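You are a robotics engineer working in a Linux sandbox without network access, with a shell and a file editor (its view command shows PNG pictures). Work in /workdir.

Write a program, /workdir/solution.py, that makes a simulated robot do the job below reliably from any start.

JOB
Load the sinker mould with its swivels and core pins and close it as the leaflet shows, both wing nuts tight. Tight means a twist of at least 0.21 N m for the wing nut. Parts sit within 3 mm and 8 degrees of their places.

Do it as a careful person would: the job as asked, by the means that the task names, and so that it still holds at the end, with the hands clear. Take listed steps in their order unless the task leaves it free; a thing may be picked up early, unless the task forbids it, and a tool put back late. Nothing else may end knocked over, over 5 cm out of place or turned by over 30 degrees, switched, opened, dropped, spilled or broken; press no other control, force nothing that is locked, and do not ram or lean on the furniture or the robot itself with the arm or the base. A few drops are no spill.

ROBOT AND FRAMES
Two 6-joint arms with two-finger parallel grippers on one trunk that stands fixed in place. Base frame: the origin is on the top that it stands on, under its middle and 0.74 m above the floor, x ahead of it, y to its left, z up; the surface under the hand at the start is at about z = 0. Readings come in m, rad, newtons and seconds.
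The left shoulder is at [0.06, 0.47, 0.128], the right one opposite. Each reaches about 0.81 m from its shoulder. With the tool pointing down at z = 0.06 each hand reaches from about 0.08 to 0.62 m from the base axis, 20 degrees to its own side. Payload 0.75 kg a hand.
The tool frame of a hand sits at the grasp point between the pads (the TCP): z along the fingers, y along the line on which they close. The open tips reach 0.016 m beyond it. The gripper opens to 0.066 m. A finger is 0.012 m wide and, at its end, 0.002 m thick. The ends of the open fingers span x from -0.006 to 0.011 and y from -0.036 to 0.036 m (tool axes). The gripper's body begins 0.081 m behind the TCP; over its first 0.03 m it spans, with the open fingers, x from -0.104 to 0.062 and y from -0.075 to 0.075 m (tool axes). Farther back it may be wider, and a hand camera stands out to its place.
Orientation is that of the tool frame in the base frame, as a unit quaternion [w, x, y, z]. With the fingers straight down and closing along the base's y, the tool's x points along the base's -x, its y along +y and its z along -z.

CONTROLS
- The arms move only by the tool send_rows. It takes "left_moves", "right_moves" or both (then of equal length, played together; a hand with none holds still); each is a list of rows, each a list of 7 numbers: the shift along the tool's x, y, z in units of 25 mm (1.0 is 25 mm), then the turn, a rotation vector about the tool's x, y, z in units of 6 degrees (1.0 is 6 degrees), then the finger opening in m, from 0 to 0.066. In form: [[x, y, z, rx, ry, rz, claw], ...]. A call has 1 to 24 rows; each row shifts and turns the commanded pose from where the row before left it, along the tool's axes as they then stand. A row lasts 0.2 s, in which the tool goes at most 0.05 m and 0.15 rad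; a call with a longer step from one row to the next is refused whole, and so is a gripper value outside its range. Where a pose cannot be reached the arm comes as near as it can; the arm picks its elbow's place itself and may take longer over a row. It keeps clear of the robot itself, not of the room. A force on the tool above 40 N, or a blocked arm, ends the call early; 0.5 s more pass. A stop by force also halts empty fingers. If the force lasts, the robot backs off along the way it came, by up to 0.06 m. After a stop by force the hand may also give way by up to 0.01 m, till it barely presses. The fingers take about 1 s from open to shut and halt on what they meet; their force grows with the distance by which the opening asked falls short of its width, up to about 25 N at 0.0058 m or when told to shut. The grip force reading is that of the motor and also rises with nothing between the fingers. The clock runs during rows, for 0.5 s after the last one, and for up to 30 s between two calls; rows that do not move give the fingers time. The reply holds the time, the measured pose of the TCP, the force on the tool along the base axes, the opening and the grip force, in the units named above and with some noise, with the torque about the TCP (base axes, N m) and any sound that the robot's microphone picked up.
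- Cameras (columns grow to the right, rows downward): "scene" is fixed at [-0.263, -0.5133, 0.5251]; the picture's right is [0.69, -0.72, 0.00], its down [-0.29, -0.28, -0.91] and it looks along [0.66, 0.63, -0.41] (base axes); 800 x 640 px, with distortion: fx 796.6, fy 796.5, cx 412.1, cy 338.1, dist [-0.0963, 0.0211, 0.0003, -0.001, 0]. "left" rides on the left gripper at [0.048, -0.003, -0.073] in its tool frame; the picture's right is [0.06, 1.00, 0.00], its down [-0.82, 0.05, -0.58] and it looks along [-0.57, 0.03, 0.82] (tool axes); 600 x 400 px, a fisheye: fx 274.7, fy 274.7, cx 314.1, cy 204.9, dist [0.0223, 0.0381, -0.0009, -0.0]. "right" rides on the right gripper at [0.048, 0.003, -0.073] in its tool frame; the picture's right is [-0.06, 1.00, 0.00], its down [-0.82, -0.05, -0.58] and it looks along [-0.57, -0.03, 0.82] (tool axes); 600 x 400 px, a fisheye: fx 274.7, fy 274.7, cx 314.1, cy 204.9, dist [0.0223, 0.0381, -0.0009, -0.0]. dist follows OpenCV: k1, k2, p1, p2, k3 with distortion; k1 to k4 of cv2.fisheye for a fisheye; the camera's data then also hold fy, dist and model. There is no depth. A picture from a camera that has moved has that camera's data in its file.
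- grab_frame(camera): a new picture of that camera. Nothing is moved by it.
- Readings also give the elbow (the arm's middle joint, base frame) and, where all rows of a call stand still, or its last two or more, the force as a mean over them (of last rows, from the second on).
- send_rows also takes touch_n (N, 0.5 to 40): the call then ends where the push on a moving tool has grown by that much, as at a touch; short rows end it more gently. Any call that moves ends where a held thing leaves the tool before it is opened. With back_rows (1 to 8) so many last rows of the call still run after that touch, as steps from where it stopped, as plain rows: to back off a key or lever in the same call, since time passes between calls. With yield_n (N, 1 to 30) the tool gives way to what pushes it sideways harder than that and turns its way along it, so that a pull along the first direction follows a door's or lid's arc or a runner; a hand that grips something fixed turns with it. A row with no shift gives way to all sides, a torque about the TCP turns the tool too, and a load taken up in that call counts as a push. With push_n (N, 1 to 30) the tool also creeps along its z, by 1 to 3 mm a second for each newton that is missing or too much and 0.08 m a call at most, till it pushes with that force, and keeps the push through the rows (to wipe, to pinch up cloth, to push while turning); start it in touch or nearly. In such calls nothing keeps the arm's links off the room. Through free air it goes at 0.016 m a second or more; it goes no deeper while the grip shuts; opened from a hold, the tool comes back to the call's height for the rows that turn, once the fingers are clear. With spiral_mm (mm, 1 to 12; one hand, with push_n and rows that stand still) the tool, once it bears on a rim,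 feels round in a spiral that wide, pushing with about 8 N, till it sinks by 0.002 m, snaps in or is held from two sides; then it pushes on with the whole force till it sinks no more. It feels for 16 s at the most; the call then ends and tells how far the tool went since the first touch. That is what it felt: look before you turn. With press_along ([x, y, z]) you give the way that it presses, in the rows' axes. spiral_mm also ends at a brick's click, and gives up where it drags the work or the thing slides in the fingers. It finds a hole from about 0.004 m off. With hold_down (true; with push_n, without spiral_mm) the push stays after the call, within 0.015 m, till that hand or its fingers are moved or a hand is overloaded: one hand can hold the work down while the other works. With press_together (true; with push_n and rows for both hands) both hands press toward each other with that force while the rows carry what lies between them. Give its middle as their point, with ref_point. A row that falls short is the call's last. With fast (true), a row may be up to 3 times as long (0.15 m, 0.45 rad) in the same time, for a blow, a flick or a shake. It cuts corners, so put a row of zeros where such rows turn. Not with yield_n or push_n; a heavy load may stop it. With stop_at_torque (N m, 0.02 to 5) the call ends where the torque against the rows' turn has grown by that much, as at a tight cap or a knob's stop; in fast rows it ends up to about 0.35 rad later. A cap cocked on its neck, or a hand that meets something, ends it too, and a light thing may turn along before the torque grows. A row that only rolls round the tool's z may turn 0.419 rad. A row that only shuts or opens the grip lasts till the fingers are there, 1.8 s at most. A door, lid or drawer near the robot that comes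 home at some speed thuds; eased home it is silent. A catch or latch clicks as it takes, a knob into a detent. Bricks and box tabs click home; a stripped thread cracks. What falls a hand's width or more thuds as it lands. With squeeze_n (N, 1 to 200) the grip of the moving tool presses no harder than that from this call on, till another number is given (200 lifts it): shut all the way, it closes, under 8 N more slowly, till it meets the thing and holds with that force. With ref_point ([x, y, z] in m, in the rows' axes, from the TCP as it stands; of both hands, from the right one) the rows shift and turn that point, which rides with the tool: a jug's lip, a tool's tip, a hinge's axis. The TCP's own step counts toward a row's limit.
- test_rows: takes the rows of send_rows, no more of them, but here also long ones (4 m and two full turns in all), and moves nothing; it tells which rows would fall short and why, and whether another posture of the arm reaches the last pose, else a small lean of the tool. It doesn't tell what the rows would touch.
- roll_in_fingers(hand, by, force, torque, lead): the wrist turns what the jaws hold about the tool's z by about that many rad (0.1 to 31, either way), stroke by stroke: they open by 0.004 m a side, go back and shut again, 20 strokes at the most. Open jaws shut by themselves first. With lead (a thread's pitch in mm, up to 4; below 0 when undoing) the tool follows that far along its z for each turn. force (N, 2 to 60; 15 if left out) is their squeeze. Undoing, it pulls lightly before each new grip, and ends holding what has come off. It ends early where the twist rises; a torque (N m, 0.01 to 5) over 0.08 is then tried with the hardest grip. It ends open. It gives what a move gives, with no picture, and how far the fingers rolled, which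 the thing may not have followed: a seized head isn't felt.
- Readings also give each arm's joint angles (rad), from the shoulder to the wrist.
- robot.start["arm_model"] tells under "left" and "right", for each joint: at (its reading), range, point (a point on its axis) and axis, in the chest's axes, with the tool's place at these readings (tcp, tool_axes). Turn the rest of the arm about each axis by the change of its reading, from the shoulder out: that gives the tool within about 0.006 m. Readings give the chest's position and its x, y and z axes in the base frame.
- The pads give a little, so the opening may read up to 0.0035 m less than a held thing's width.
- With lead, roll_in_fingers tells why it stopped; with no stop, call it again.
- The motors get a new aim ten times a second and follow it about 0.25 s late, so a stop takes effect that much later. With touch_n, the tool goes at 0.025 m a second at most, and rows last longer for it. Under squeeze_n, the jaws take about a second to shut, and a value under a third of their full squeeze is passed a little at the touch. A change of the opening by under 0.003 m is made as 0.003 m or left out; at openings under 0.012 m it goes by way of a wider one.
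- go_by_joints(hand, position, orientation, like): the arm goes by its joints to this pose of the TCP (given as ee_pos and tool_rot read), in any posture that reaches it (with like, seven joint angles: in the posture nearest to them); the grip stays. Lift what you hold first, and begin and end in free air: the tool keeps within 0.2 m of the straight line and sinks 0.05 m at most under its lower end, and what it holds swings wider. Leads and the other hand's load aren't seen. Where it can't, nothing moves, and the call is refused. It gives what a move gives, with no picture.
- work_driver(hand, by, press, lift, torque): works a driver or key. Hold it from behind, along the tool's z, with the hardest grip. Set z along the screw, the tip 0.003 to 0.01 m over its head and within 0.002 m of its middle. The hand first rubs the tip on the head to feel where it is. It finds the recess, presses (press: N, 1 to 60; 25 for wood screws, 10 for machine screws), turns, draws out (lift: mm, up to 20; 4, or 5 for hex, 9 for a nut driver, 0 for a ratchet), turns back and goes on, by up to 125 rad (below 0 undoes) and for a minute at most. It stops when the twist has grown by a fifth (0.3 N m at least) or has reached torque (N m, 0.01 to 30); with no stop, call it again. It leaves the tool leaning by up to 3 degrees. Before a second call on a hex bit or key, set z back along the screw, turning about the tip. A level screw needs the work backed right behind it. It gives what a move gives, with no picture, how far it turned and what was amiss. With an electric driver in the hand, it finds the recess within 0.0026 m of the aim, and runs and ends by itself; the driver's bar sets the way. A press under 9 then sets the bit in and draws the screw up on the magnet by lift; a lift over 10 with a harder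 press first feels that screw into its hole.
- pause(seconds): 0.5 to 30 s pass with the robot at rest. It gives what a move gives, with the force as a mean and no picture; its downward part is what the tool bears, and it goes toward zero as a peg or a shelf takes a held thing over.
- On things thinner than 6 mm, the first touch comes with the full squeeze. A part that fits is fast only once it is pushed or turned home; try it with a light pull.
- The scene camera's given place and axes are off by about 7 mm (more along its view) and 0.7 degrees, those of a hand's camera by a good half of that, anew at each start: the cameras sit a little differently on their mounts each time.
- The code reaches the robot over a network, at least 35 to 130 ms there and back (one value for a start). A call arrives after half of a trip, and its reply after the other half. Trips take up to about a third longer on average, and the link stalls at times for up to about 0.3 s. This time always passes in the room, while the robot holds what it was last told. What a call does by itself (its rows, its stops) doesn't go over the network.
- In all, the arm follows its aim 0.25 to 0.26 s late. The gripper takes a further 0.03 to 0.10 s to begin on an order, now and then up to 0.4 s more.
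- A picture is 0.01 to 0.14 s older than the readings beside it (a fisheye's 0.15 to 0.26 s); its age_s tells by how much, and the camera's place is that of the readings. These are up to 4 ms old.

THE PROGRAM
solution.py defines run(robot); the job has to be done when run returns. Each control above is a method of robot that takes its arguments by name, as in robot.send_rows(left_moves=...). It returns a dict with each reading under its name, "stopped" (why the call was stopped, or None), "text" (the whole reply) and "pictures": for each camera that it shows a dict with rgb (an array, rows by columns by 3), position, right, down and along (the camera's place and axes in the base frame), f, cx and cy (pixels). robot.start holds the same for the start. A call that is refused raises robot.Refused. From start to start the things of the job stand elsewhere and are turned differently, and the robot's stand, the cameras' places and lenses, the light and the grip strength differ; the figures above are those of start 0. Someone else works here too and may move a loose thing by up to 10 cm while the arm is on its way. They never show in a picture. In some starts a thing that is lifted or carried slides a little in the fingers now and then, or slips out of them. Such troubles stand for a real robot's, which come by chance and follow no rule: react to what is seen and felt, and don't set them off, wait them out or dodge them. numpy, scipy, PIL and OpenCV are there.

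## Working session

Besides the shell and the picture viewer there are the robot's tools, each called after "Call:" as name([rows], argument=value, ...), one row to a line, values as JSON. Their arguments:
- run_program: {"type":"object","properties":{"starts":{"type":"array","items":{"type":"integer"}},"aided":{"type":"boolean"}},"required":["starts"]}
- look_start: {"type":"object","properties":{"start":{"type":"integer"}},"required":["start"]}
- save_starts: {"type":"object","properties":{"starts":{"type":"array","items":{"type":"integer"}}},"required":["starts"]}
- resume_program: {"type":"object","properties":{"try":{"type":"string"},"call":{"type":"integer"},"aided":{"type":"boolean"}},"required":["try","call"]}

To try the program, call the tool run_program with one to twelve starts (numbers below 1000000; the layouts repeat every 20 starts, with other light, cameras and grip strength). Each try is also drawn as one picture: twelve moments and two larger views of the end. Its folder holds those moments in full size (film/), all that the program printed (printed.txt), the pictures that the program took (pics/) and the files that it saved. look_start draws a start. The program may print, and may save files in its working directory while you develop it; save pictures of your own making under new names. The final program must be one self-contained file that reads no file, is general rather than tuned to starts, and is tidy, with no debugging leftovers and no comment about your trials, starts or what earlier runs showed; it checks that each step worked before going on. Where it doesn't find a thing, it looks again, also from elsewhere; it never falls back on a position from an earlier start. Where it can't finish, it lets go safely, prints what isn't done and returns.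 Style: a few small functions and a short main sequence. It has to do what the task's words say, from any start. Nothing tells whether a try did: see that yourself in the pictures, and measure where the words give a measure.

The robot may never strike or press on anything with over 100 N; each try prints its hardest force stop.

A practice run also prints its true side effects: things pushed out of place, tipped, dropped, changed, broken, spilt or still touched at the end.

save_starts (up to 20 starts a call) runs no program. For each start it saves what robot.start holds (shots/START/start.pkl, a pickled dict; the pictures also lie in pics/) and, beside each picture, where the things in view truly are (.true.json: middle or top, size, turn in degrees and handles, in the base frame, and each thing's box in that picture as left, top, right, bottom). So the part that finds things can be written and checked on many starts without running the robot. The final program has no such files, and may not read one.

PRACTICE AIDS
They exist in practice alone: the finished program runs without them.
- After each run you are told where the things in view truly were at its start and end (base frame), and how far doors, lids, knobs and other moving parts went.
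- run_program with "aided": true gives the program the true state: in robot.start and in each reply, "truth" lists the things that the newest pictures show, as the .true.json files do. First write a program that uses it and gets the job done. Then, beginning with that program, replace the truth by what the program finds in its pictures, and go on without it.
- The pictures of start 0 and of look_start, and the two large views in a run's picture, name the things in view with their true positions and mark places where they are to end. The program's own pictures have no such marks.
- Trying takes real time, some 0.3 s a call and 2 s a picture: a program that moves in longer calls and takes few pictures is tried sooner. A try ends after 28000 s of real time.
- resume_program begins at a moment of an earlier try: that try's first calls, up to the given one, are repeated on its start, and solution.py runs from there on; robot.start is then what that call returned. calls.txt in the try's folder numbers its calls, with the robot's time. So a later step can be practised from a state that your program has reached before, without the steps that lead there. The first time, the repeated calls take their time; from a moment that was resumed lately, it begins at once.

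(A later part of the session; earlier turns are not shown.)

Call:
run_program(starts=[2,6,13])

```text
start 2: the program ran to its end; ended at 750 s after 576 calls; force stops 4, the hardest at 57 N; side effects: md dowel2 is still touched; picture: runs/022_start2/film.png
truly, at the start (base frame, m): locating dowel middle [0.445, 0.34, 0.035], turned -90.0 degrees; locating dowel middle [0.445, 0.3, 0.035], turned -90.0 degrees; barrel swivel middle [0.275, 0.265, 0.03], turned -90.0 degrees; barrel swivel middle [0.275, 0.22, 0.03], turned -90.0 degrees; barrel swivel middle [0.275, 0.175, 0.03], turned -90.0 degrees; core pin middle [0.289, -0.155, 0.031], turned -90.0 degrees; core pin middle [0.289, -0.2, 0.031], turned -90.0 degrees; core pin middle [0.289, -0.245, 0.031], turned -90.0 degrees; upper mould half middle [0.37, 0.265, 0.047], turned -90.0 degrees; sprue plate middle [0.455, -0.245, 0.03], turned -90.0 degrees; spacer collar middle [0.472, 0.055, 0.023], turned -69.0 degrees; spacer collar middle [0.502, 0.021, 0.023], turned -114.0 degrees; wing nut middle [0.356, -0.386, 0.009], turned -165.0 degrees; wing nut middle [0.416, -0.266, 0.023], turned -88.0 degrees; lower mould half middle [0.393, 0.01, 0.049], turned -90.0 degrees; mould project board middle [0.36, 0.01, 0.017], turned -90.0 degrees
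truly, at the end (base frame, m): locating dowel middle [0.445, 0.34, 0.035], turned -90.0 degrees; locating dowel middle [0.141, 0.059, 0.156], turned 126.0 degrees; barrel swivel middle [0.275, 0.265, 0.03], turned -90.0 degrees; barrel swivel middle [0.275, 0.22, 0.03], turned -90.0 degrees; barrel swivel middle [0.275, 0.175, 0.03], turned -90.0 degrees; core pin middle [0.289, -0.155, 0.031], turned -90.0 degrees; core pin middle [0.289, -0.2, 0.031], turned -90.0 degrees; core pin middle [0.289, -0.245, 0.031], turned -90.0 degrees; upper mould half middle [0.37, 0.265, 0.047], turned -90.0 degrees; sprue plate middle [0.455, -0.245, 0.03], turned -90.0 degrees; spacer collar middle [0.472, 0.055, 0.023], turned -69.0 degrees; spacer collar middle [0.502, 0.021, 0.023], turned -114.0 degrees; wing nut middle [0.356, -0.386, 0.009], turned -165.0 degrees; wing nut middle [0.416, -0.266, 0.023], turned -88.0 degrees; mould project board middle [0.36, 0.01, 0.017], turned -90.0 degrees; lower mould half middle [0.393, 0.01, 0.049], turned -90.0 degrees
      ~~~~~~~~~~~~~~~~~~~~^^^^^^^^^^^
  File "scipy/spatial/transform/_rotation.pyx", line 1143, in scipy.spatial.transform._rotation.Rotation.from_matrix
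ValueError: Non-positive determinant (left-handed or null coordinate frame) in rotation matrix 0: [[ 0. -0. -0.]
 [-0.  0.  0.]
 [-0.  0.  0.]].

calls 576 time 1010 cpu 70

start 6: the program ran to its end; ended at 1016 s after 777 calls; force stops 0; side effects: none; picture: runs/022_start6/film.png
truly, at the start (base frame, m): locating dowel middle [0.445, 0.34, 0.035], turned -90.0 degrees; locating dowel middle [0.445, 0.3, 0.035], turned -90.0 degrees; barrel swivel middle [0.275, 0.265, 0.03], turned -90.0 degrees; barrel swivel middle [0.275, 0.22, 0.03], turned -90.0 degrees; barrel swivel middle [0.275, 0.175, 0.03], turned -90.0 degrees; core pin middle [0.289, -0.155, 0.031], turned -90.0 degrees; core pin middle [0.289, -0.2, 0.031], turned -90.0 degrees; core pin middle [0.289, -0.245, 0.031], turned -90.0 degrees; upper mould half middle [0.37, 0.265, 0.047], turned -90.0 degrees; sprue plate middle [0.455, -0.245, 0.03], turned -90.0 degrees; spacer collar middle [0.316, 0.001, 0.023], turned 21.0 degrees; spacer collar middle [0.506, 0.036, 0.023], turned 89.0 degrees; wing nut middle [0.425, -0.385, 0.01], turned 44.0 degrees; wing nut middle [0.325, -0.296, 0.023], turned 148.0 degrees; lower mould half middle [0.393, 0.01, 0.049], turned -90.0 degrees; mould project board middle [0.36, 0.01, 0.017], turned -90.0 degrees
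truly, at the end (base frame, m): locating dowel middle [0.445, 0.34, 0.035], turned -90.0 degrees; locating dowel middle [0.279, -0.05, 0.022], turned 151.0 degrees; barrel swivel middle [0.275, 0.265, 0.03], turned -90.0 degrees; barrel swivel middle [0.275, 0.22, 0.03], turned -90.0 degrees; barrel swivel middle [0.275, 0.175, 0.03], turned -90.0 degrees; core pin middle [0.289, -0.155, 0.031], turned -90.0 degrees; core pin middle [0.289, -0.2, 0.031], turned -90.0 degrees; core pin middle [0.289, -0.245, 0.031], turned -90.0 degrees; upper mould half middle [0.37, 0.265, 0.047], turned -90.0 degrees; sprue plate middle [0.455, -0.245, 0.03], turned -90.0 degrees; spacer collar middle [0.316, 0.001, 0.023], turned 21.0 degrees; spacer collar middle [0.506, 0.036, 0.023], turned 89.0 degrees; wing nut middle [0.419, -0.384, 0.006], turned 26.0 degrees; wing nut middle [0.324, -0.296, 0.023], turned 148.0 degrees; mould project board middle [0.36, 0.01, 0.017], turned -90.0 degrees; lower mould half middle [0.393, 0.01, 0.049], turned -91.0 degrees
on.py", line 1518, in run
    fit(cell,cell.parts[i]); save_state(cell,i)
    ~~~^^^^^^^^^^^^^^^^^^^^
  File "solution.py", line 1427, in fit
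    raise Trouble(next((t for t in troubles[::-1] if t), f"the {part.kind.name} does not stay in its place"))
<run_path>.Trouble: the dowel cannot be reached

calls 777 time 1639 cpu 104

start 13: the program did not end by itself; ended at 5629 s after 2108 calls; force stops 0; side effects: none; picture: runs/022_start13/film.png
truly, at the start (base frame, m): locating dowel middle [0.445, 0.24, 0.035], turned -90.0 degrees; locating dowel middle [0.445, 0.2, 0.035], turned -90.0 degrees; barrel swivel middle [0.275, 0.165, 0.03], turned -90.0 degrees; barrel swivel middle [0.275, 0.12, 0.03], turned -90.0 degrees; barrel swivel middle [0.275, 0.075, 0.03], turned -90.0 degrees; core pin middle [0.289, -0.255, 0.031], turned -90.0 degrees; core pin middle [0.289, -0.3, 0.031], turned -90.0 degrees; core pin middle [0.289, -0.345, 0.031], turned -90.0 degrees; upper mould half middle [0.37, 0.165, 0.047], turned -90.0 degrees; sprue plate middle [0.455, -0.345, 0.03], turned -90.0 degrees; spacer collar middle [0.469, -0.208, 0.023], turned -155.0 degrees; spacer collar middle [0.382, -0.24, 0.023], turned -78.0 degrees; wing nut middle [0.36, -0.406, 0.023], turned -4.0 degrees; wing nut middle [0.312, -0.397, 0.023], turned 101.0 degrees; lower mould half middle [0.393, -0.09, 0.049], turned -90.0 degrees; mould project board middle [0.36, -0.09, 0.017], turned -90.0 degrees
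truly, at the end (base frame, m): locating dowel middle [0.445, 0.24, 0.035], turned -90.0 degrees; locating dowel middle [0.445, 0.2, 0.035], turned -90.0 degrees; barrel swivel middle [0.275, 0.165, 0.03], turned -90.0 degrees; barrel swivel middle [0.275, 0.12, 0.03], turned -90.0 degrees; barrel swivel middle [0.275, 0.075, 0.03], turned -90.0 degrees; core pin middle [0.289, -0.255, 0.031], turned -90.0 degrees; core pin middle [0.289, -0.3, 0.031], turned -90.0 degrees; core pin middle [0.289, -0.345, 0.031], turned -90.0 degrees; upper mould half middle [0.37, 0.165, 0.047], turned -90.0 degrees; sprue plate middle [0.455, -0.345, 0.03], turned -90.0 degrees; spacer collar middle [0.469, -0.208, 0.023], turned -155.0 degrees; spacer collar middle [0.382, -0.24, 0.023], turned -78.0 degrees; wing nut middle [0.36, -0.406, 0.023], turned -4.0 degrees; wing nut middle [0.312, -0.397, 0.023], turned 101.0 degrees; blue fishing t-shirt middle [0.405, -0.609, 0.035], its own corners (two of the hem, then the upper outer ends) [[0.41, -0.528, 0.002], [0.428, -0.604, 0.001], [0.307, -0.625, 0.001], [0.478, -0.548, 0.003]], the middle of its top edge [0.352, -0.701, 0.002], 17% lying open; mould project board middle [0.36, -0.09, 0.017], turned -90.0 degrees
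```

```bash
cd /workdir; for s in 2 6 13; do echo == $s; grep -E "TROUBLE|STOPPED|SEATED|STATE|PECK|plan|dest|SOUND" runs/022_start$s/log.txt | cut -c1-120 | head -24; done; head -30 runs/022_start13/log.txt | cut -c1-130 | tail -22
```

```text
== 2
  65 STATE found
  65 === plan dowel left w 8 tilt 0 q [-0.4  0.4  0.1  0.   1.1  0.1]
  79   = dest [-115.     0.    31.3] False part tilt 0 tilt 4 q [-1.2  0.6 -0.2  0.   1.2 -0.1]
  95   PECK dowel entry 0 left -0.3
 100 === plan dowel right w 8 tilt 0 q [ 1.2  0.6 -0.4 -0.   1.3 -0.1]
 117   = dest [ 67.  -98.   37.7] True part tilt 0 tilt 0 q [ 0.8  0.7 -0.5  0.   1.3  0.5]
 150   PECK dowel entry 13.6 left 13.3
 177   PECK dowel entry 13.6 left 12.4
 193   PECK dowel entry 13.6 left 13.9
 199   PECK dowel entry 13.6 left 20.6
 217   PECK dowel entry 13.6 left 10.8
 244   PECK dowel entry 13.6 left 12.9
 261   PECK dowel entry 13.6 left 11.4
 283   PECK dowel entry 13.6 left 15.8
 283 TROUBLE the dowel does not go in
 285   = dest [ -75.  -100.    31.3] False part tilt 0 tilt 15 q [ 1.   0.2  0.3  0.   0.7 -0. ]
 329   PECK dowel entry 0 left 3.8
 334 TROUBLE the dowel is not where it was
 344 === plan dowel right w 8 tilt 0 q [ 1.   0.4  0.1 -0.   1.1 -0. ]
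 359   = dest [ -77.01 -103.34   23.86] False part tilt 89 tilt 0 q [ 1.   0.4  0.1 -0.   1.1 -0. ]
 376   PECK dowel entry 0 left 0.5
 381 === plan dowel right w 8 tilt 0 q [ 1.   0.4  0.1 -0.   1.1 -0. ]
 395   = dest [ -76.61 -102.6    23.39] False part tilt 91 tilt 0 q [ 1.   0.4  0.1 -0.   1.1 -0. ]
 405   PECK dowel entry 0 left 0.4
== 6
  73 STATE found
  73 === plan dowel left w 8 tilt 0 q [-0.4  0.3  0.1 -0.   1.1  0.1]
  87   = dest [-115.   -50.    31.3] False part tilt 0 tilt 4 q [-1.2  0.7 -0.5 -0.   1.3  0.1]
 112   PECK dowel entry 0 left 1.0
 117 === plan dowel right w 8 tilt 1 q [ 1.2  0.5 -0.1 -0.   1.2  0.1]
 133   = dest [ 67.  -98.   37.7] True part tilt 0 tilt 1 q [ 0.8  0.7 -0.5  0.   1.4  1. ]
 143   PECK dowel entry 13.6 left 18.0
 152   PECK dowel entry 13.6 left 13.6
 161   PECK dowel entry 13.6 left 17.3
 176   PECK dowel entry 13.6 left 12.9
 194   PECK dowel entry 13.6 left 13.3
 200   PECK dowel entry 13.6 left 21.5
 257 TROUBLE the right hand does not get to its place
 259   = dest [-75.  -50.   31.3] False part tilt 0 tilt 16 q [ 1.1  0.4  0.1 -0.   0.8  0. ]
 297   PECK dowel entry 0 left 1.6
 302 === plan dowel right w 8 tilt 0 q [ 1.1  0.6 -0.2  0.   1.2  0. ]
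 316   = dest [ 67.  -98.   37.7] True part tilt 0 tilt 1 q [ 0.8  0.7 -0.5  0.   1.4  1.1]
 325   PECK dowel entry 13.6 left 18.9
 334   PECK dowel entry 13.6 left 16.5
 348   PECK dowel entry 13.6 left 13.2
 366   PECK dowel entry 13.6 left 15.2
 401   PECK dowel entry 13.6 left 15.2
 407   PECK dowel entry 13.6 left 21.1
 430   PECK dowel entry 13.6 left 14.4
== 13
  63 STATE found
  63 === plan dowel left w 8 tilt 5 q [-0.6  0.4 -0.   0.   1.1 -0.1]
  66 TROUBLE the dowel is not where it was
 270 TROUBLE a dowel is not to be seen
 511 TROUBLE a dowel is not to be seen
 704 TROUBLE a dowel is not to be seen
 923 TROUBLE a dowel is not to be seen
1162 TROUBLE a dowel is not to be seen
1369 TROUBLE a dowel is not to be seen
1595 TROUBLE a dowel is not to be seen
1800 TROUBLE a dowel is not to be seen
2023 TROUBLE a dowel is not to be seen
  23 look right share 0.85 tip [ -88.31 -272.1   135.8 ] open 66.0 F [0.6 0.9 4.2]
  25 look right share 0.83 tip [  22.14 -339.71  152.22] open 66.0 F [-6.5 -0.6 -3. ]
  27 look right share 0.98 tip [ 141.25 -340.04  153.7 ] open 66.0 F [-10.2  -1.1  -3.1]
  29 look right share 0.89 tip [ 114.02 -139.52  142.89] open 66.0 F [9.5 5.5 2.2]
  31 look right share 0.86 tip [  31.03 -140.58  150.75] open 66.0 F [8.1 5.1 1.6]
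  33 look right share 0.80 tip [ -90.63 -139.89  151.37] open 66.0 F [6.7 5.3 1.8]
  35 look right share 0.86 tip [-93.37  53.84 154.78] open 66.0 F [ -4.9 -10.4  -4.3]
  37 look right share 0.80 tip [ -6.02  45.2  142.23] open 66.0 F [ 6.6 11.2  1.2]
  39 look right share 0.91 tip [ 88.32  27.46 127.87] open 66.0 F [6.9 9.5 0.8]
  42 look left share 0.89 tip [110.01 267.21 151.51] open 65.6 F [-7.3  7.2 -2.1]
  44 look left share 0.90 tip [ 31.06 259.54 149.28] open 65.6 F [ 7.8 -4.8 -0.2]
  46 look left share 0.89 tip [-91.44 261.3  149.71] open 65.6 F [ 5.7 -5.6  1.1]
  46  recog collar [  23. -148.   23.] 2 13 0.95 [  22.  -150.4   22.1] tilt 2
  49 look right share 0.87 tip [  24.63 -175.59   78.18] open 66.0 F [0.6 0.  2.9]
  51 look right share 0.84 tip [  17.83 -124.55   74.72] open 66.0 F [-5.1 -5.  -0.8]
  51  recog collar [  23. -148.   23.] 2 13 0.94 [  21.7 -150.3   23.1] tilt 5
  51  recog wing nut [  23. -148.   23.] 2 60 0.30 [  19.9 -149.9   26.3] tilt 119
  51  recog collar [ 111. -121.   23.] 2 13 0.95 [ 109.7 -117.9   21.2] tilt 2
  53 look right share 0.87 tip [ 108.98 -143.01   81.99] open 66.0 F [0.6 1.5 3.4]
  55 look right share 0.87 tip [107.3  -98.41  77.58] open 66.0 F [-9.2 -6.5 -2. ]
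  55  recog collar [ 111. -121.   23.] 2 13 0.93 [ 109.2 -118.    22.9] tilt 4
  55  recog wing nut [ 111. -121.   23.] 2 60 0.26 [ 109.5 -120.2   18.9] tilt 4
```

```bash
cd /workdir && wc -l src/*.py dev/*.py && ls runs | tail -20
```

```text
   163 src/10_geom.py
   125 src/20_shapes.py
   106 src/25_kinds.py
   185 src/30_vision.py
    57 src/35_terrain.py
    67 src/40_kinematics.py
    97 src/45_gauge.py
   135 src/50_arm.py
   102 src/55_route.py
   103 src/60_cell.py
   106 src/65_sight.py
    43 src/67_search.py
   138 src/70_moves.py
    44 dev/ba.py
    48 dev/base0.py
     9 dev/blob.py
    53 dev/calib.py
    39 dev/calib2.py
    80 dev/dbg.py
    22 dev/det.py
    35 dev/fing.py
    23 dev/kin.py
    12 dev/m0.py
    61 dev/m1.py
    18 dev/mont.py
    22 dev/plantest.py
    19 dev/plot.py
    12 dev/servoplot.py
     7 dev/servostat.py
    14 dev/smoke.py
    22 dev/t1.py
     7 dev/t2.py
    62 dev/tools.py
    16 dev/x1.py
    21 dev/x2.py
    26 dev/x3.py
    12 dev/x4.py
    15 dev/x5.py
    21 dev/x6.py
    42 dev/x7.py
    23 dev/x8.py
  2212 total
010_start1
011_start1
012_start1
013_start1
014_start1
015_start1
016_start1
017_start1
018_start1
018_start14
019_start1
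020_start0
020_start13
020_start2
020_start6
020_start7
020_start8
022_start13
022_start2
022_start6
```

```bash
cd /workdir && cat src/10_geom.py src/20_shapes.py src/25_kinds.py
```

```text
from dataclasses import dataclass

import cv2
import numpy as np
from scipy.spatial import ConvexHull
from scipy.spatial.transform import Rotation

# ------------------------------------------------------------------ geometry
# Lengths are in mm and poses are 4 x 4 matrices throughout.

X, Y, Z = np.eye(3)


def unit(v):
    v = np.asarray(v, float)
    return v / (np.linalg.norm(v, axis=-1, keepdims=True) + 1e-12)


def pose(position=(0, 0, 0), axes=np.eye(3)):
    T = np.eye(4)
    T[:3, :3], T[:3, 3] = axes, position
    return T


def shift(x=0.0, y=0.0, z=0.0):
    return pose((x, y, z))


def turn(axis, degrees):
    return pose(axes=cv2.Rodrigues(unit(axis) * np.radians(degrees))[0])


def twist(v):
    """The pose that shifts by v[:3] and turns by the rotation vector v[3:]."""
    return pose(v[:3], cv2.Rodrigues(np.array(v[3:], float))[0])


def twists(vs):
    T = np.tile(np.eye(4), (len(vs), 1, 1))
    T[:, :3, :3], T[:, :3, 3] = Rotation.from_rotvec(vs[:, 3:]).as_matrix(), vs[:, :3]
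    return T


def untwist(T):
    return np.r_[T[:3, 3], Rotation.from_matrix(T[:3, :3]).as_rotvec()]


def inv(T):
    return pose(-T[:3, :3].T @ T[:3, 3], T[:3, :3].T)


def apply(T, points):
    return np.asarray(points, float) @ T[:3, :3].T + T[:3, 3]


def angle(a, b):
    return np.degrees(np.arccos(np.clip(unit(a) @ unit(b), -1, 1)))


def difference(A, B):
    """How far two poses are apart, in mm and in degrees."""
    v = untwist(inv(A) @ B)
    return np.linalg.norm(v[:3]), np.degrees(np.linalg.norm(v[3:]))


def across(axis):
    """Two unit vectors that make a right-handed frame with axis."""
    u = unit(np.cross(axis, X if abs(axis[0]) < 0.9 else Y))
    return u, np.cross(axis, u)


class Shape:
    """A rigid thing: convex solids that hide what is behind them, and the edges it shows."""

    SPACING = 1.5

    def __init__(self, axis=np.zeros(3)):
        self.axis = axis        # about which it looks the same all round, if it does
        self.hulls, self.skins, self.cones = [], [], []
        self.points, self.tangents = np.zeros((0, 3)), np.zeros((0, 3))

    def hull(self, corners):
        corners = np.asarray(corners, float)
        hull = ConvexHull(corners)
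        planes = np.unique(hull.equations.round(6), axis=0)
        middle = (corners.min(0) + corners.max(0)) / 2
        self.hulls.append((planes, middle, np.linalg.norm(corners - middle, axis=1).max()))
        pairs = np.unique(np.sort(hull.simplices[:, [[0, 1], [1, 2], [2, 0]]].reshape(-1, 2)), axis=0)
        self.skins.append(np.unique(np.vstack([np.linspace(a, b, 2 + int(np.linalg.norm(b - a) / 12))
                                               for a, b in corners[pairs]]), axis=0))
        return self

    def edge(self, points, tangents):
        self.points = np.vstack([self.points, points])
        self.tangents = np.vstack([self.tangents, np.broadcast_to(unit(tangents), np.shape(points))])

    def path(self, corners, closed=False):
        corners = np.asarray(corners, float)
        ends = np.roll(corners, -1, 0) if closed else corners[1:]
        for a, b in zip(corners, ends):
            length = np.linalg.norm(b - a)
            n = max(1, round(length / (self.SPACING + length / 150)))
            self.edge(a + np.outer((np.arange(n) + 0.5) / n, b - a), b - a)
        return self

    def ring(self, middle, radius, axis=Z):
        u, v = across(axis)
        a = np.linspace(0, 2 * np.pi, max(12, round(2 * np.pi * radius / self.SPACING)), False)[:, None]
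        self.edge(np.asarray(middle) + radius * (np.cos(a) * u + np.sin(a) * v), np.cos(a) * v - np.sin(a) * u)
        return self

    def box(self, xs, ys, zs, foot=True):
        low, high = ([(xs[i], ys[j], z) for i, j in ((0, 0), (1, 0), (1, 1), (0, 1))] for z in zs)
        self.path(high, closed=True)
        if foot:
            self.path(low, closed=True)
        for a, b in zip(low, high):
            self.path([a, b])
        return self.hull(low + high)

    def lathe(self, origin, axis, profile, rims=(0, -1)):
        """A convex solid of revolution; profile lists (place along the axis, radius)."""
        origin, (u, v) = np.asarray(origin, float), across(axis)
        a = np.linspace(0, 2 * np.pi, 14, False)[:, None]
        self.hull(np.vstack([origin + s * axis + r * (np.cos(a) * u + np.sin(a) * v) for s, r in profile]))
        for i in rims:
            self.ring(origin + profile[i][0] * axis, profile[i][1], axis)
        for (s0, r0), (s1, r1) in zip(profile, profile[1:]):
            n = max(1, round((s1 - s0) / self.SPACING))
            for k in (np.arange(n) + 0.5) / n:
                self.cones.append(np.r_[origin + (s0 + k * (s1 - s0)) * axis, axis,
                                        r0 + k * (r1 - r0), (r1 - r0) / (s1 - s0)])
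        return self

    def edges(self, eye):
        """Points and tangents of the sharp edges and of the round outlines seen from eye."""
        if not self.cones:
            return self.points, self.tangents
        cones = np.array(self.cones)
        middle, axis, radius, slope = cones[:, :3], cones[:, 3:6], cones[:, 6:7], cones[:, 7:]
        height = ((eye - middle) * axis).sum(1, keepdims=True)
        out = eye - middle - height * axis
        cos = (radius + slope * height) / (np.linalg.norm(out, axis=1, keepdims=True) + 1e-9)
        ok = np.abs(cos[:, 0]) < 0.98
        side = np.sqrt(np.clip(1 - cos ** 2, 0, 1)) * np.cross(axis, unit(out))
        normals = [cos * unit(out) + sign * side for sign in (1, -1)]
        return (np.vstack([self.points] + [(middle + radius * n)[ok] for n in normals]),
                np.vstack([self.tangents] + [unit(axis + slope * n)[ok] for n in normals]))

    def hides(self, eye, points, margin=-0.15):
        """Which points are hidden from eye by this shape, grown by margin."""
        rays = points - eye
        length = np.linalg.norm(rays, axis=1)
        hidden = np.zeros(len(points), bool)
        for planes, middle, radius in self.hulls:
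            along = rays @ (middle - eye) / length
            reach = radius + max(margin, 0)
            near = np.flatnonzero(((middle - eye) @ (middle - eye) - along ** 2 < reach ** 2) & ~hidden)
            rate = rays[near] @ planes[:, :3].T
            t = (margin - planes[:, 3] - planes[:, :3] @ eye) / np.where(rate == 0, 1e-9, rate)
            enter = np.where(rate < 0, t, 0).max(1)
            hidden[near] = np.maximum(enter, 0) < np.minimum(np.where(rate >= 0, t, 1).min(1), 1)
        return hidden


# -------------------------------------------------------------------- shapes
# The board's frame has its origin on the table under the board's middle, x away from the robot.
# The lower half sits in its stops and shares that frame; the other parts have their own.

BOARD_TOP, PARTING, PLATE_SEAT, COLLAR_SEAT, NUT_SEAT, STUD_TOP = 18.0, 38.0, 52.0, 60.0, 69.0, 80.0
STUD_X, DOWEL_X, END_Y = 42.0, 67.0, 98.0
CAVITIES = (70.0, 42.0, 14.0)
RESTS = (165.0, 210.0, 255.0)
SIDES = (1, -1)


def make_fittings():
    """The stops and rests that are fixed on the board."""
    s = Shape()
    for xs in ((-25.3, -13.9), (79.7, 91.5)):
        s.box(xs, (-24.8, 24.8), (18, 26))
        for side in SIDES:
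            s.ring((np.mean(xs), 16 * side, 26), 2.9)
    for side in SIDES:
        s.box((8.2, 58), (112.9 * side, 124.3 * side), (18, 26))
        s.ring((17, 118.6 * side, 26), 2.9).ring((49, 118.6 * side, 26), 2.9)
        s.box((81, 109), (-259.6 + 70 * side, -250.4 + 70 * side), (18, 26))
        s.ring((85, 310 + 20 * side, 30), 5.3)
        for y in RESTS:
            s.box((-85 + 10.7 * side, -85 + 22.5 * side), (y - 8.8, y + 8.8), (18, 28.8))
            s.box((-84, -36), (2.3 * side - y, 4.5 * side - y), (28, 32.2), foot=False)
    for y in RESTS:
        s.box((-84, -36), (-y - 8.3, -y + 8.3), (18, 28))
    return s.box((72, 98), (272.5, 347.5), (18, 30))


def make_surroundings():
    """What the hands keep clear of: the leaflet behind the board and whatever lies well beyond its ends."""
    s = Shape().hull([(x, y, z) for x, z in ((172, 0), (326, 266), (362, 0)) for y in (-288, 252)])
    for side in SIDES:
        s.hull([(x, y * side, z) for x in (-150, 250) for y, z in ((440, 0), (490, 80), (640, 80), (640, 0))])
    return s


def make_lower():
    s = Shape().box((20.9, 78.7), (-112, 112), (18, PARTING), foot=False).box((-13, 20.9), (-112, 112), (18, 24))
    pocket = ((20.9, 6.3), (33.5, 6.3), (33.5, 2.5), (58, 8.1), (67.1, 6.9), (71.4, 2.9), (71.4, 0))
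    groove = ((20.9, 2.2), (34.9, 2.2), (39, 5.9), (48, 8.4), (57.6, 5.9), (61.7, 2.2), (75, 2.2))
    for side in SIDES:
        s.lathe((STUD_X, END_Y * side, 0), Z, [(PARTING, 2.9), (STUD_TOP - 0.4, 2.9)])
        s.ring((DOWEL_X, END_Y * side, PARTING), 4.45)
        for y in CAVITIES:
            s.box((-12.8, 2.6), (y + 7.3 * side, y + 8.8 * side), (24, 38.5))
            s.path([(x, y + w * side, PARTING) for x, w in pocket])
            s.path([(x, w * side - y, PARTING) for x, w in groove])
    for y in CAVITIES:
        s.box((-12.8, 2.6), (y - 7.3, y + 7.3), (24, 34.4), foot=False)
    return s


def make_upper():
    """Origin: on its underside, midway between the stud holes."""
    s = Shape().box((-20.7, 36.8), (-112, 112), (0.3, 14)).lathe((26, 0, 0), Z, [(14, 8.8), (40.7, 8.8)], rims=(-1,))
    for side in SIDES:
        s.ring((0, END_Y * side, 14), 3.45).ring((DOWEL_X - STUD_X, END_Y * side, 14), 4.2)
        for y in CAVITIES:
            s.ring((0, y * side, 14), 2.1)
    return s


def make_plate():
    """Origin: in the middle of its underside."""
    s = Shape().box((-13, 13), (-112, 112), (0.3, 8))
    for side in SIDES:
        s.ring((0, END_Y * side, 8), 3.4)
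        for y in CAVITIES:
            s.ring((0, y * side, 8), 8.2)
    return s


def make_dowel():
    return Shape(Z).lathe((0, 0, 0), Z, [(-13.3, 3.3), (-12.6, 4), (12.6, 4), (13.3, 3.3)], rims=(1, 2))


def make_swivel():
    """Origin: in its middle, with x through both rings and z square to them."""
    s = Shape().lathe((0, 0, 0), X, [(-8.1, 2), (-4.5, 4.7), (4.5, 4.7), (8.1, 2)], rims=())
    for side in SIDES:
        s.ring((15 * side, 0, 0), 5.3).ring((15 * side, 0, 0), 3.7)
    return s


def make_pin():
    """Origin: in the middle of the handle, with x toward the rod's end."""
    s = Shape(X).lathe((0, 0, 0), X, [(-10.7, 5.9), (10.7, 5.9)])
    return s.lathe((0, 0, 0), X, [(10.7, 1.9), (65, 1.9)], rims=(-1,))


def make_nut():
    """Origin: in the middle of its foot, with x along the wings."""
    s = Shape().lathe((0, 0, 0), Z, [(0, 6.7), (9, 5.3)]).ring((0, 0, 0), 3.5).ring((0, 0, 9), 3.1)
    wing = ((6.7, 1.1), (11.8, 3.4), (15.3, 13.1), (14.6, 15.4), (12.4, 16.5), (9.8, 16.5), (5.2, 8.8))
    for side in SIDES:
        faces = [[(x * side, y, z) for x, z in wing] for y in (-1.2, 1.2)]
        s.path(faces[0]).path(faces[1]).hull(faces[0] + faces[1])
    return s


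def make_collar():
    return Shape(Z).lathe((0, 0, 0), Z, [(-4.5, 7.7), (4.5, 7.7)]).ring((0, 0, -4.5), 3.6).ring((0, 0, 4.5), 3.6)


def make_finger(side):
    """One finger in the tool's frame, at an opening of zero."""
    m = np.array([1, side, 1])
    s = Shape().path(m * [(8.3, 0, 14.6), (-1.1, 0, 14.6), (-21.5, 5.72, -40.4)])
    s.path(m * [(8.3, 2, 14.6), (17, 20.9, -28.4)])
    s.hull(m * [(8.3, 0, 14.6), (-1.1, 0, 14.6), (8.3, 2, 14.6), (-1.1, 2, 14.6),
                (-27.5, 7.4, -56.5), (-27.5, 33, -56.5), (19.2, 5.7, -40.5), (19.2, 26.2, -40.5)])
    s.hull(m * [(10.5 + 12 * np.cos(a), y, -48.5 + 12 * np.sin(a)) for a in np.arange(0, 6.2, 0.52) for y in (6.5, 33)])
    return s.hull(m * [(x, y, z) for x in (-30, 12) for y in (6.5, 42) for z in (-56, -80)])


FINGERS = {side: make_finger(side) for side in SIDES}


def fingers_at(tool, opening):
    return [(FINGERS[side], tool @ shift(y=side * opening / 2)) for side in SIDES]


# --------------------------------------------------------------------- parts

PAD_X, TIP_Z = 3.4, 14.6
STAY, DOWN = np.eye(4), turn(Y, 180)


def pinch(point, closing, approach, depth):
    """The tool pose that has point between its pads, depth mm back from their tips."""
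    return pose(point, np.c_[np.cross(closing, approach), closing, approach]) @ shift(-PAD_X, 0, depth - TIP_Z)


def pinches(point, closing, depth, pitches, rolls=(0,), sides=SIDES):
    """Grasps at point from above, pitched about the closing line and rolled about the line across it."""
    grasps = []
    for roll in rolls:
        for pitch in pitches:
            R = (turn(np.cross(closing, -Z), roll) @ turn(closing, pitch))[:3, :3]
            grasps += [pinch(point, side * R @ closing, -R @ Z, depth) for side in sides]
    return grasps


def turns(axis, count):
    return [turn(axis, 360 * k / count) for k in range(count)]


def products(first, second):
    return [A @ B for A in first for B in second]


@dataclass(eq=False)
class Kind:
    name: str
    shape: Shape
    width: float                # between the pads
    grasps: list                # tool poses in the part's frame
    alike: list                 # motions that leave the part looking the same
    rests: list                 # its poses on a level surface through the origin, the usual one first
    entry: float                # how far above its goal it can first meet the mould
    landmark: tuple = (0, 0, 0)
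    weight: float = 0.0
    lean: float = 90.0          # how far the hand may lean at the goal
    setdowns: list = None       # pairs of a pose to let go of it in and the rest that it then takes

    def lying(self):
        """The ways in which it may lie, turned every way."""
        poses = products(turns(Z, 24), self.rests)
        return [T for n, T in enumerate(poses) if all(self.mismatch(T, U)[1] > 6 for U in poses[:n])]

    def mismatch(self, A, B):
        """How far two of its poses are apart, in mm and in degrees."""
        turned, axis = (inv(B) @ A @ np.array(self.alike))[:, :3, :3], self.shape.axis
        cosines = turned @ axis @ axis if axis.any() else (np.trace(turned, axis1=1, axis2=2) - 1) / 2
        return np.linalg.norm(A[:3, 3] - B[:3, 3]), np.degrees(np.arccos(np.clip(cosines.max(), -1, 1)))


@dataclass(eq=False)
class Part:
    kind: Kind
    pose: np.ndarray            # None while its place is not known
    goal: np.ndarray
    fitted: bool = False
    last_seen: np.ndarray = None


def make_nut_kind():
    """A nut is held by its wing tips: from straight above and on the wrist's axis to screw it on, aslant to right it."""
    rests = [STAY, shift(z=9.6) @ turn(X, 118), shift(z=6.7) @ turn(X, 98)]
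    tipped = [(shift(y=-6.7) @ turn(X, a) @ shift(y=6.7), STAY) for a in (12, 22)]
    grasps = ([G @ shift(PAD_X) for G in pinches((0, 0, 13.3), X, 9.5, (0, 4, 8))]
              + pinches((0, 0, 13.3), X, 3, range(18, 181, 6)))
    setdowns = [(T @ A, T @ B) for T in turns(Z, 12) for A, B in list(zip(rests, rests)) + tipped]
    return Kind("wing nut", make_nut(), 30.6, grasps, turns(Z, 2), rests, STUD_TOP - NUT_SEAT, (0, 0, 7),
                lean=12, setdowns=setdowns)


DOWEL = Kind("dowel", make_dowel(), 8.0, pinches((0, 0, 8.5), Y, 4.5, range(-55, 56, 5), sides=(1,)),
             products(turns(Z, 24), turns(X, 2)), [shift(z=13.3), shift(z=4) @ turn(Y, 90)], 13.6)
SWIVEL = Kind("swivel", make_swivel(), 9.5, pinches((0, 0, 0), Y, 4, (0, 10, 20, 30), (-20, -10, 0, 10, 20)),
              products(turns(Z, 2), turns(X, 2)), [shift(z=4.7)], 2.5)
PIN = Kind("core pin", make_pin(), 12.0, pinches((2, 0, 0), Y, 4, (-30, -15, 0, 15, 30)), turns(X, 36),
           [shift(z=5.9)], 2.5)
UPPER = Kind("upper half", make_upper(), 18.5,
             products([shift(x=26) @ turn(Z, a) for a in range(-24, 25, 12)],
                      pinches((0, 0, 30), Y, 9, range(-24, 25, 6), sides=(1,))),
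             [STAY], [STAY], STUD_TOP - PARTING, (26, 0, 30), weight=4.0)
PLATE = Kind("sprue plate", make_plate(), 26.0,
             [G for y in (9, 12, 15, 20) for pitch in range(-40, 41, 10)
              for G in pinches((0, y, 4.5 + abs(pitch) / 20), X, 3.2, [pitch])],
             turns(Z, 2), [STAY], STUD_TOP - PLATE_SEAT, (0, 14, 8), weight=1.5)
COLLAR = Kind("collar", make_collar(), 15.6, pinches((0, 0, 0.8), Y, 3.5, range(0, 51, 10)),
              products(turns(Z, 24), turns(X, 2)), [shift(z=4.5), shift(z=7.7) @ turn(Y, 90)], STUD_TOP - COLLAR_SEAT)
NUT = make_nut_kind()


def make_parts():
    """The parts in the leaflet's order, at their places on the board, each with its goal."""
    studs = [(STUD_X, END_Y * side) for side in SIDES]
    return ([Part(DOWEL, shift(85, 310 + 20 * side, 34.5), shift(DOWEL_X, END_Y * side, 37.7)) for side in (-1, 1)]
            + [Part(SWIVEL, shift(-85, y, 30.3), shift(11.7, goal, 36.5)) for y, goal in zip(RESTS, CAVITIES[::-1])]
            + [Part(PIN, shift(-98.2, -y, 31.3), shift(9.0, -goal, 37.5)) for y, goal in zip(RESTS, CAVITIES[::-1])]
            + [Part(UPPER, shift(2, 255, 26), shift(STUD_X, 0, PARTING)),
               Part(PLATE, shift(95, -255, 26), shift(STUD_X, 0, PLATE_SEAT))]
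            + [Part(COLLAR, None, shift(*stud, COLLAR_SEAT + 4.5)) for stud in studs]
            + [Part(NUT, None, shift(*stud, NUT_SEAT)) for stud in studs])
```

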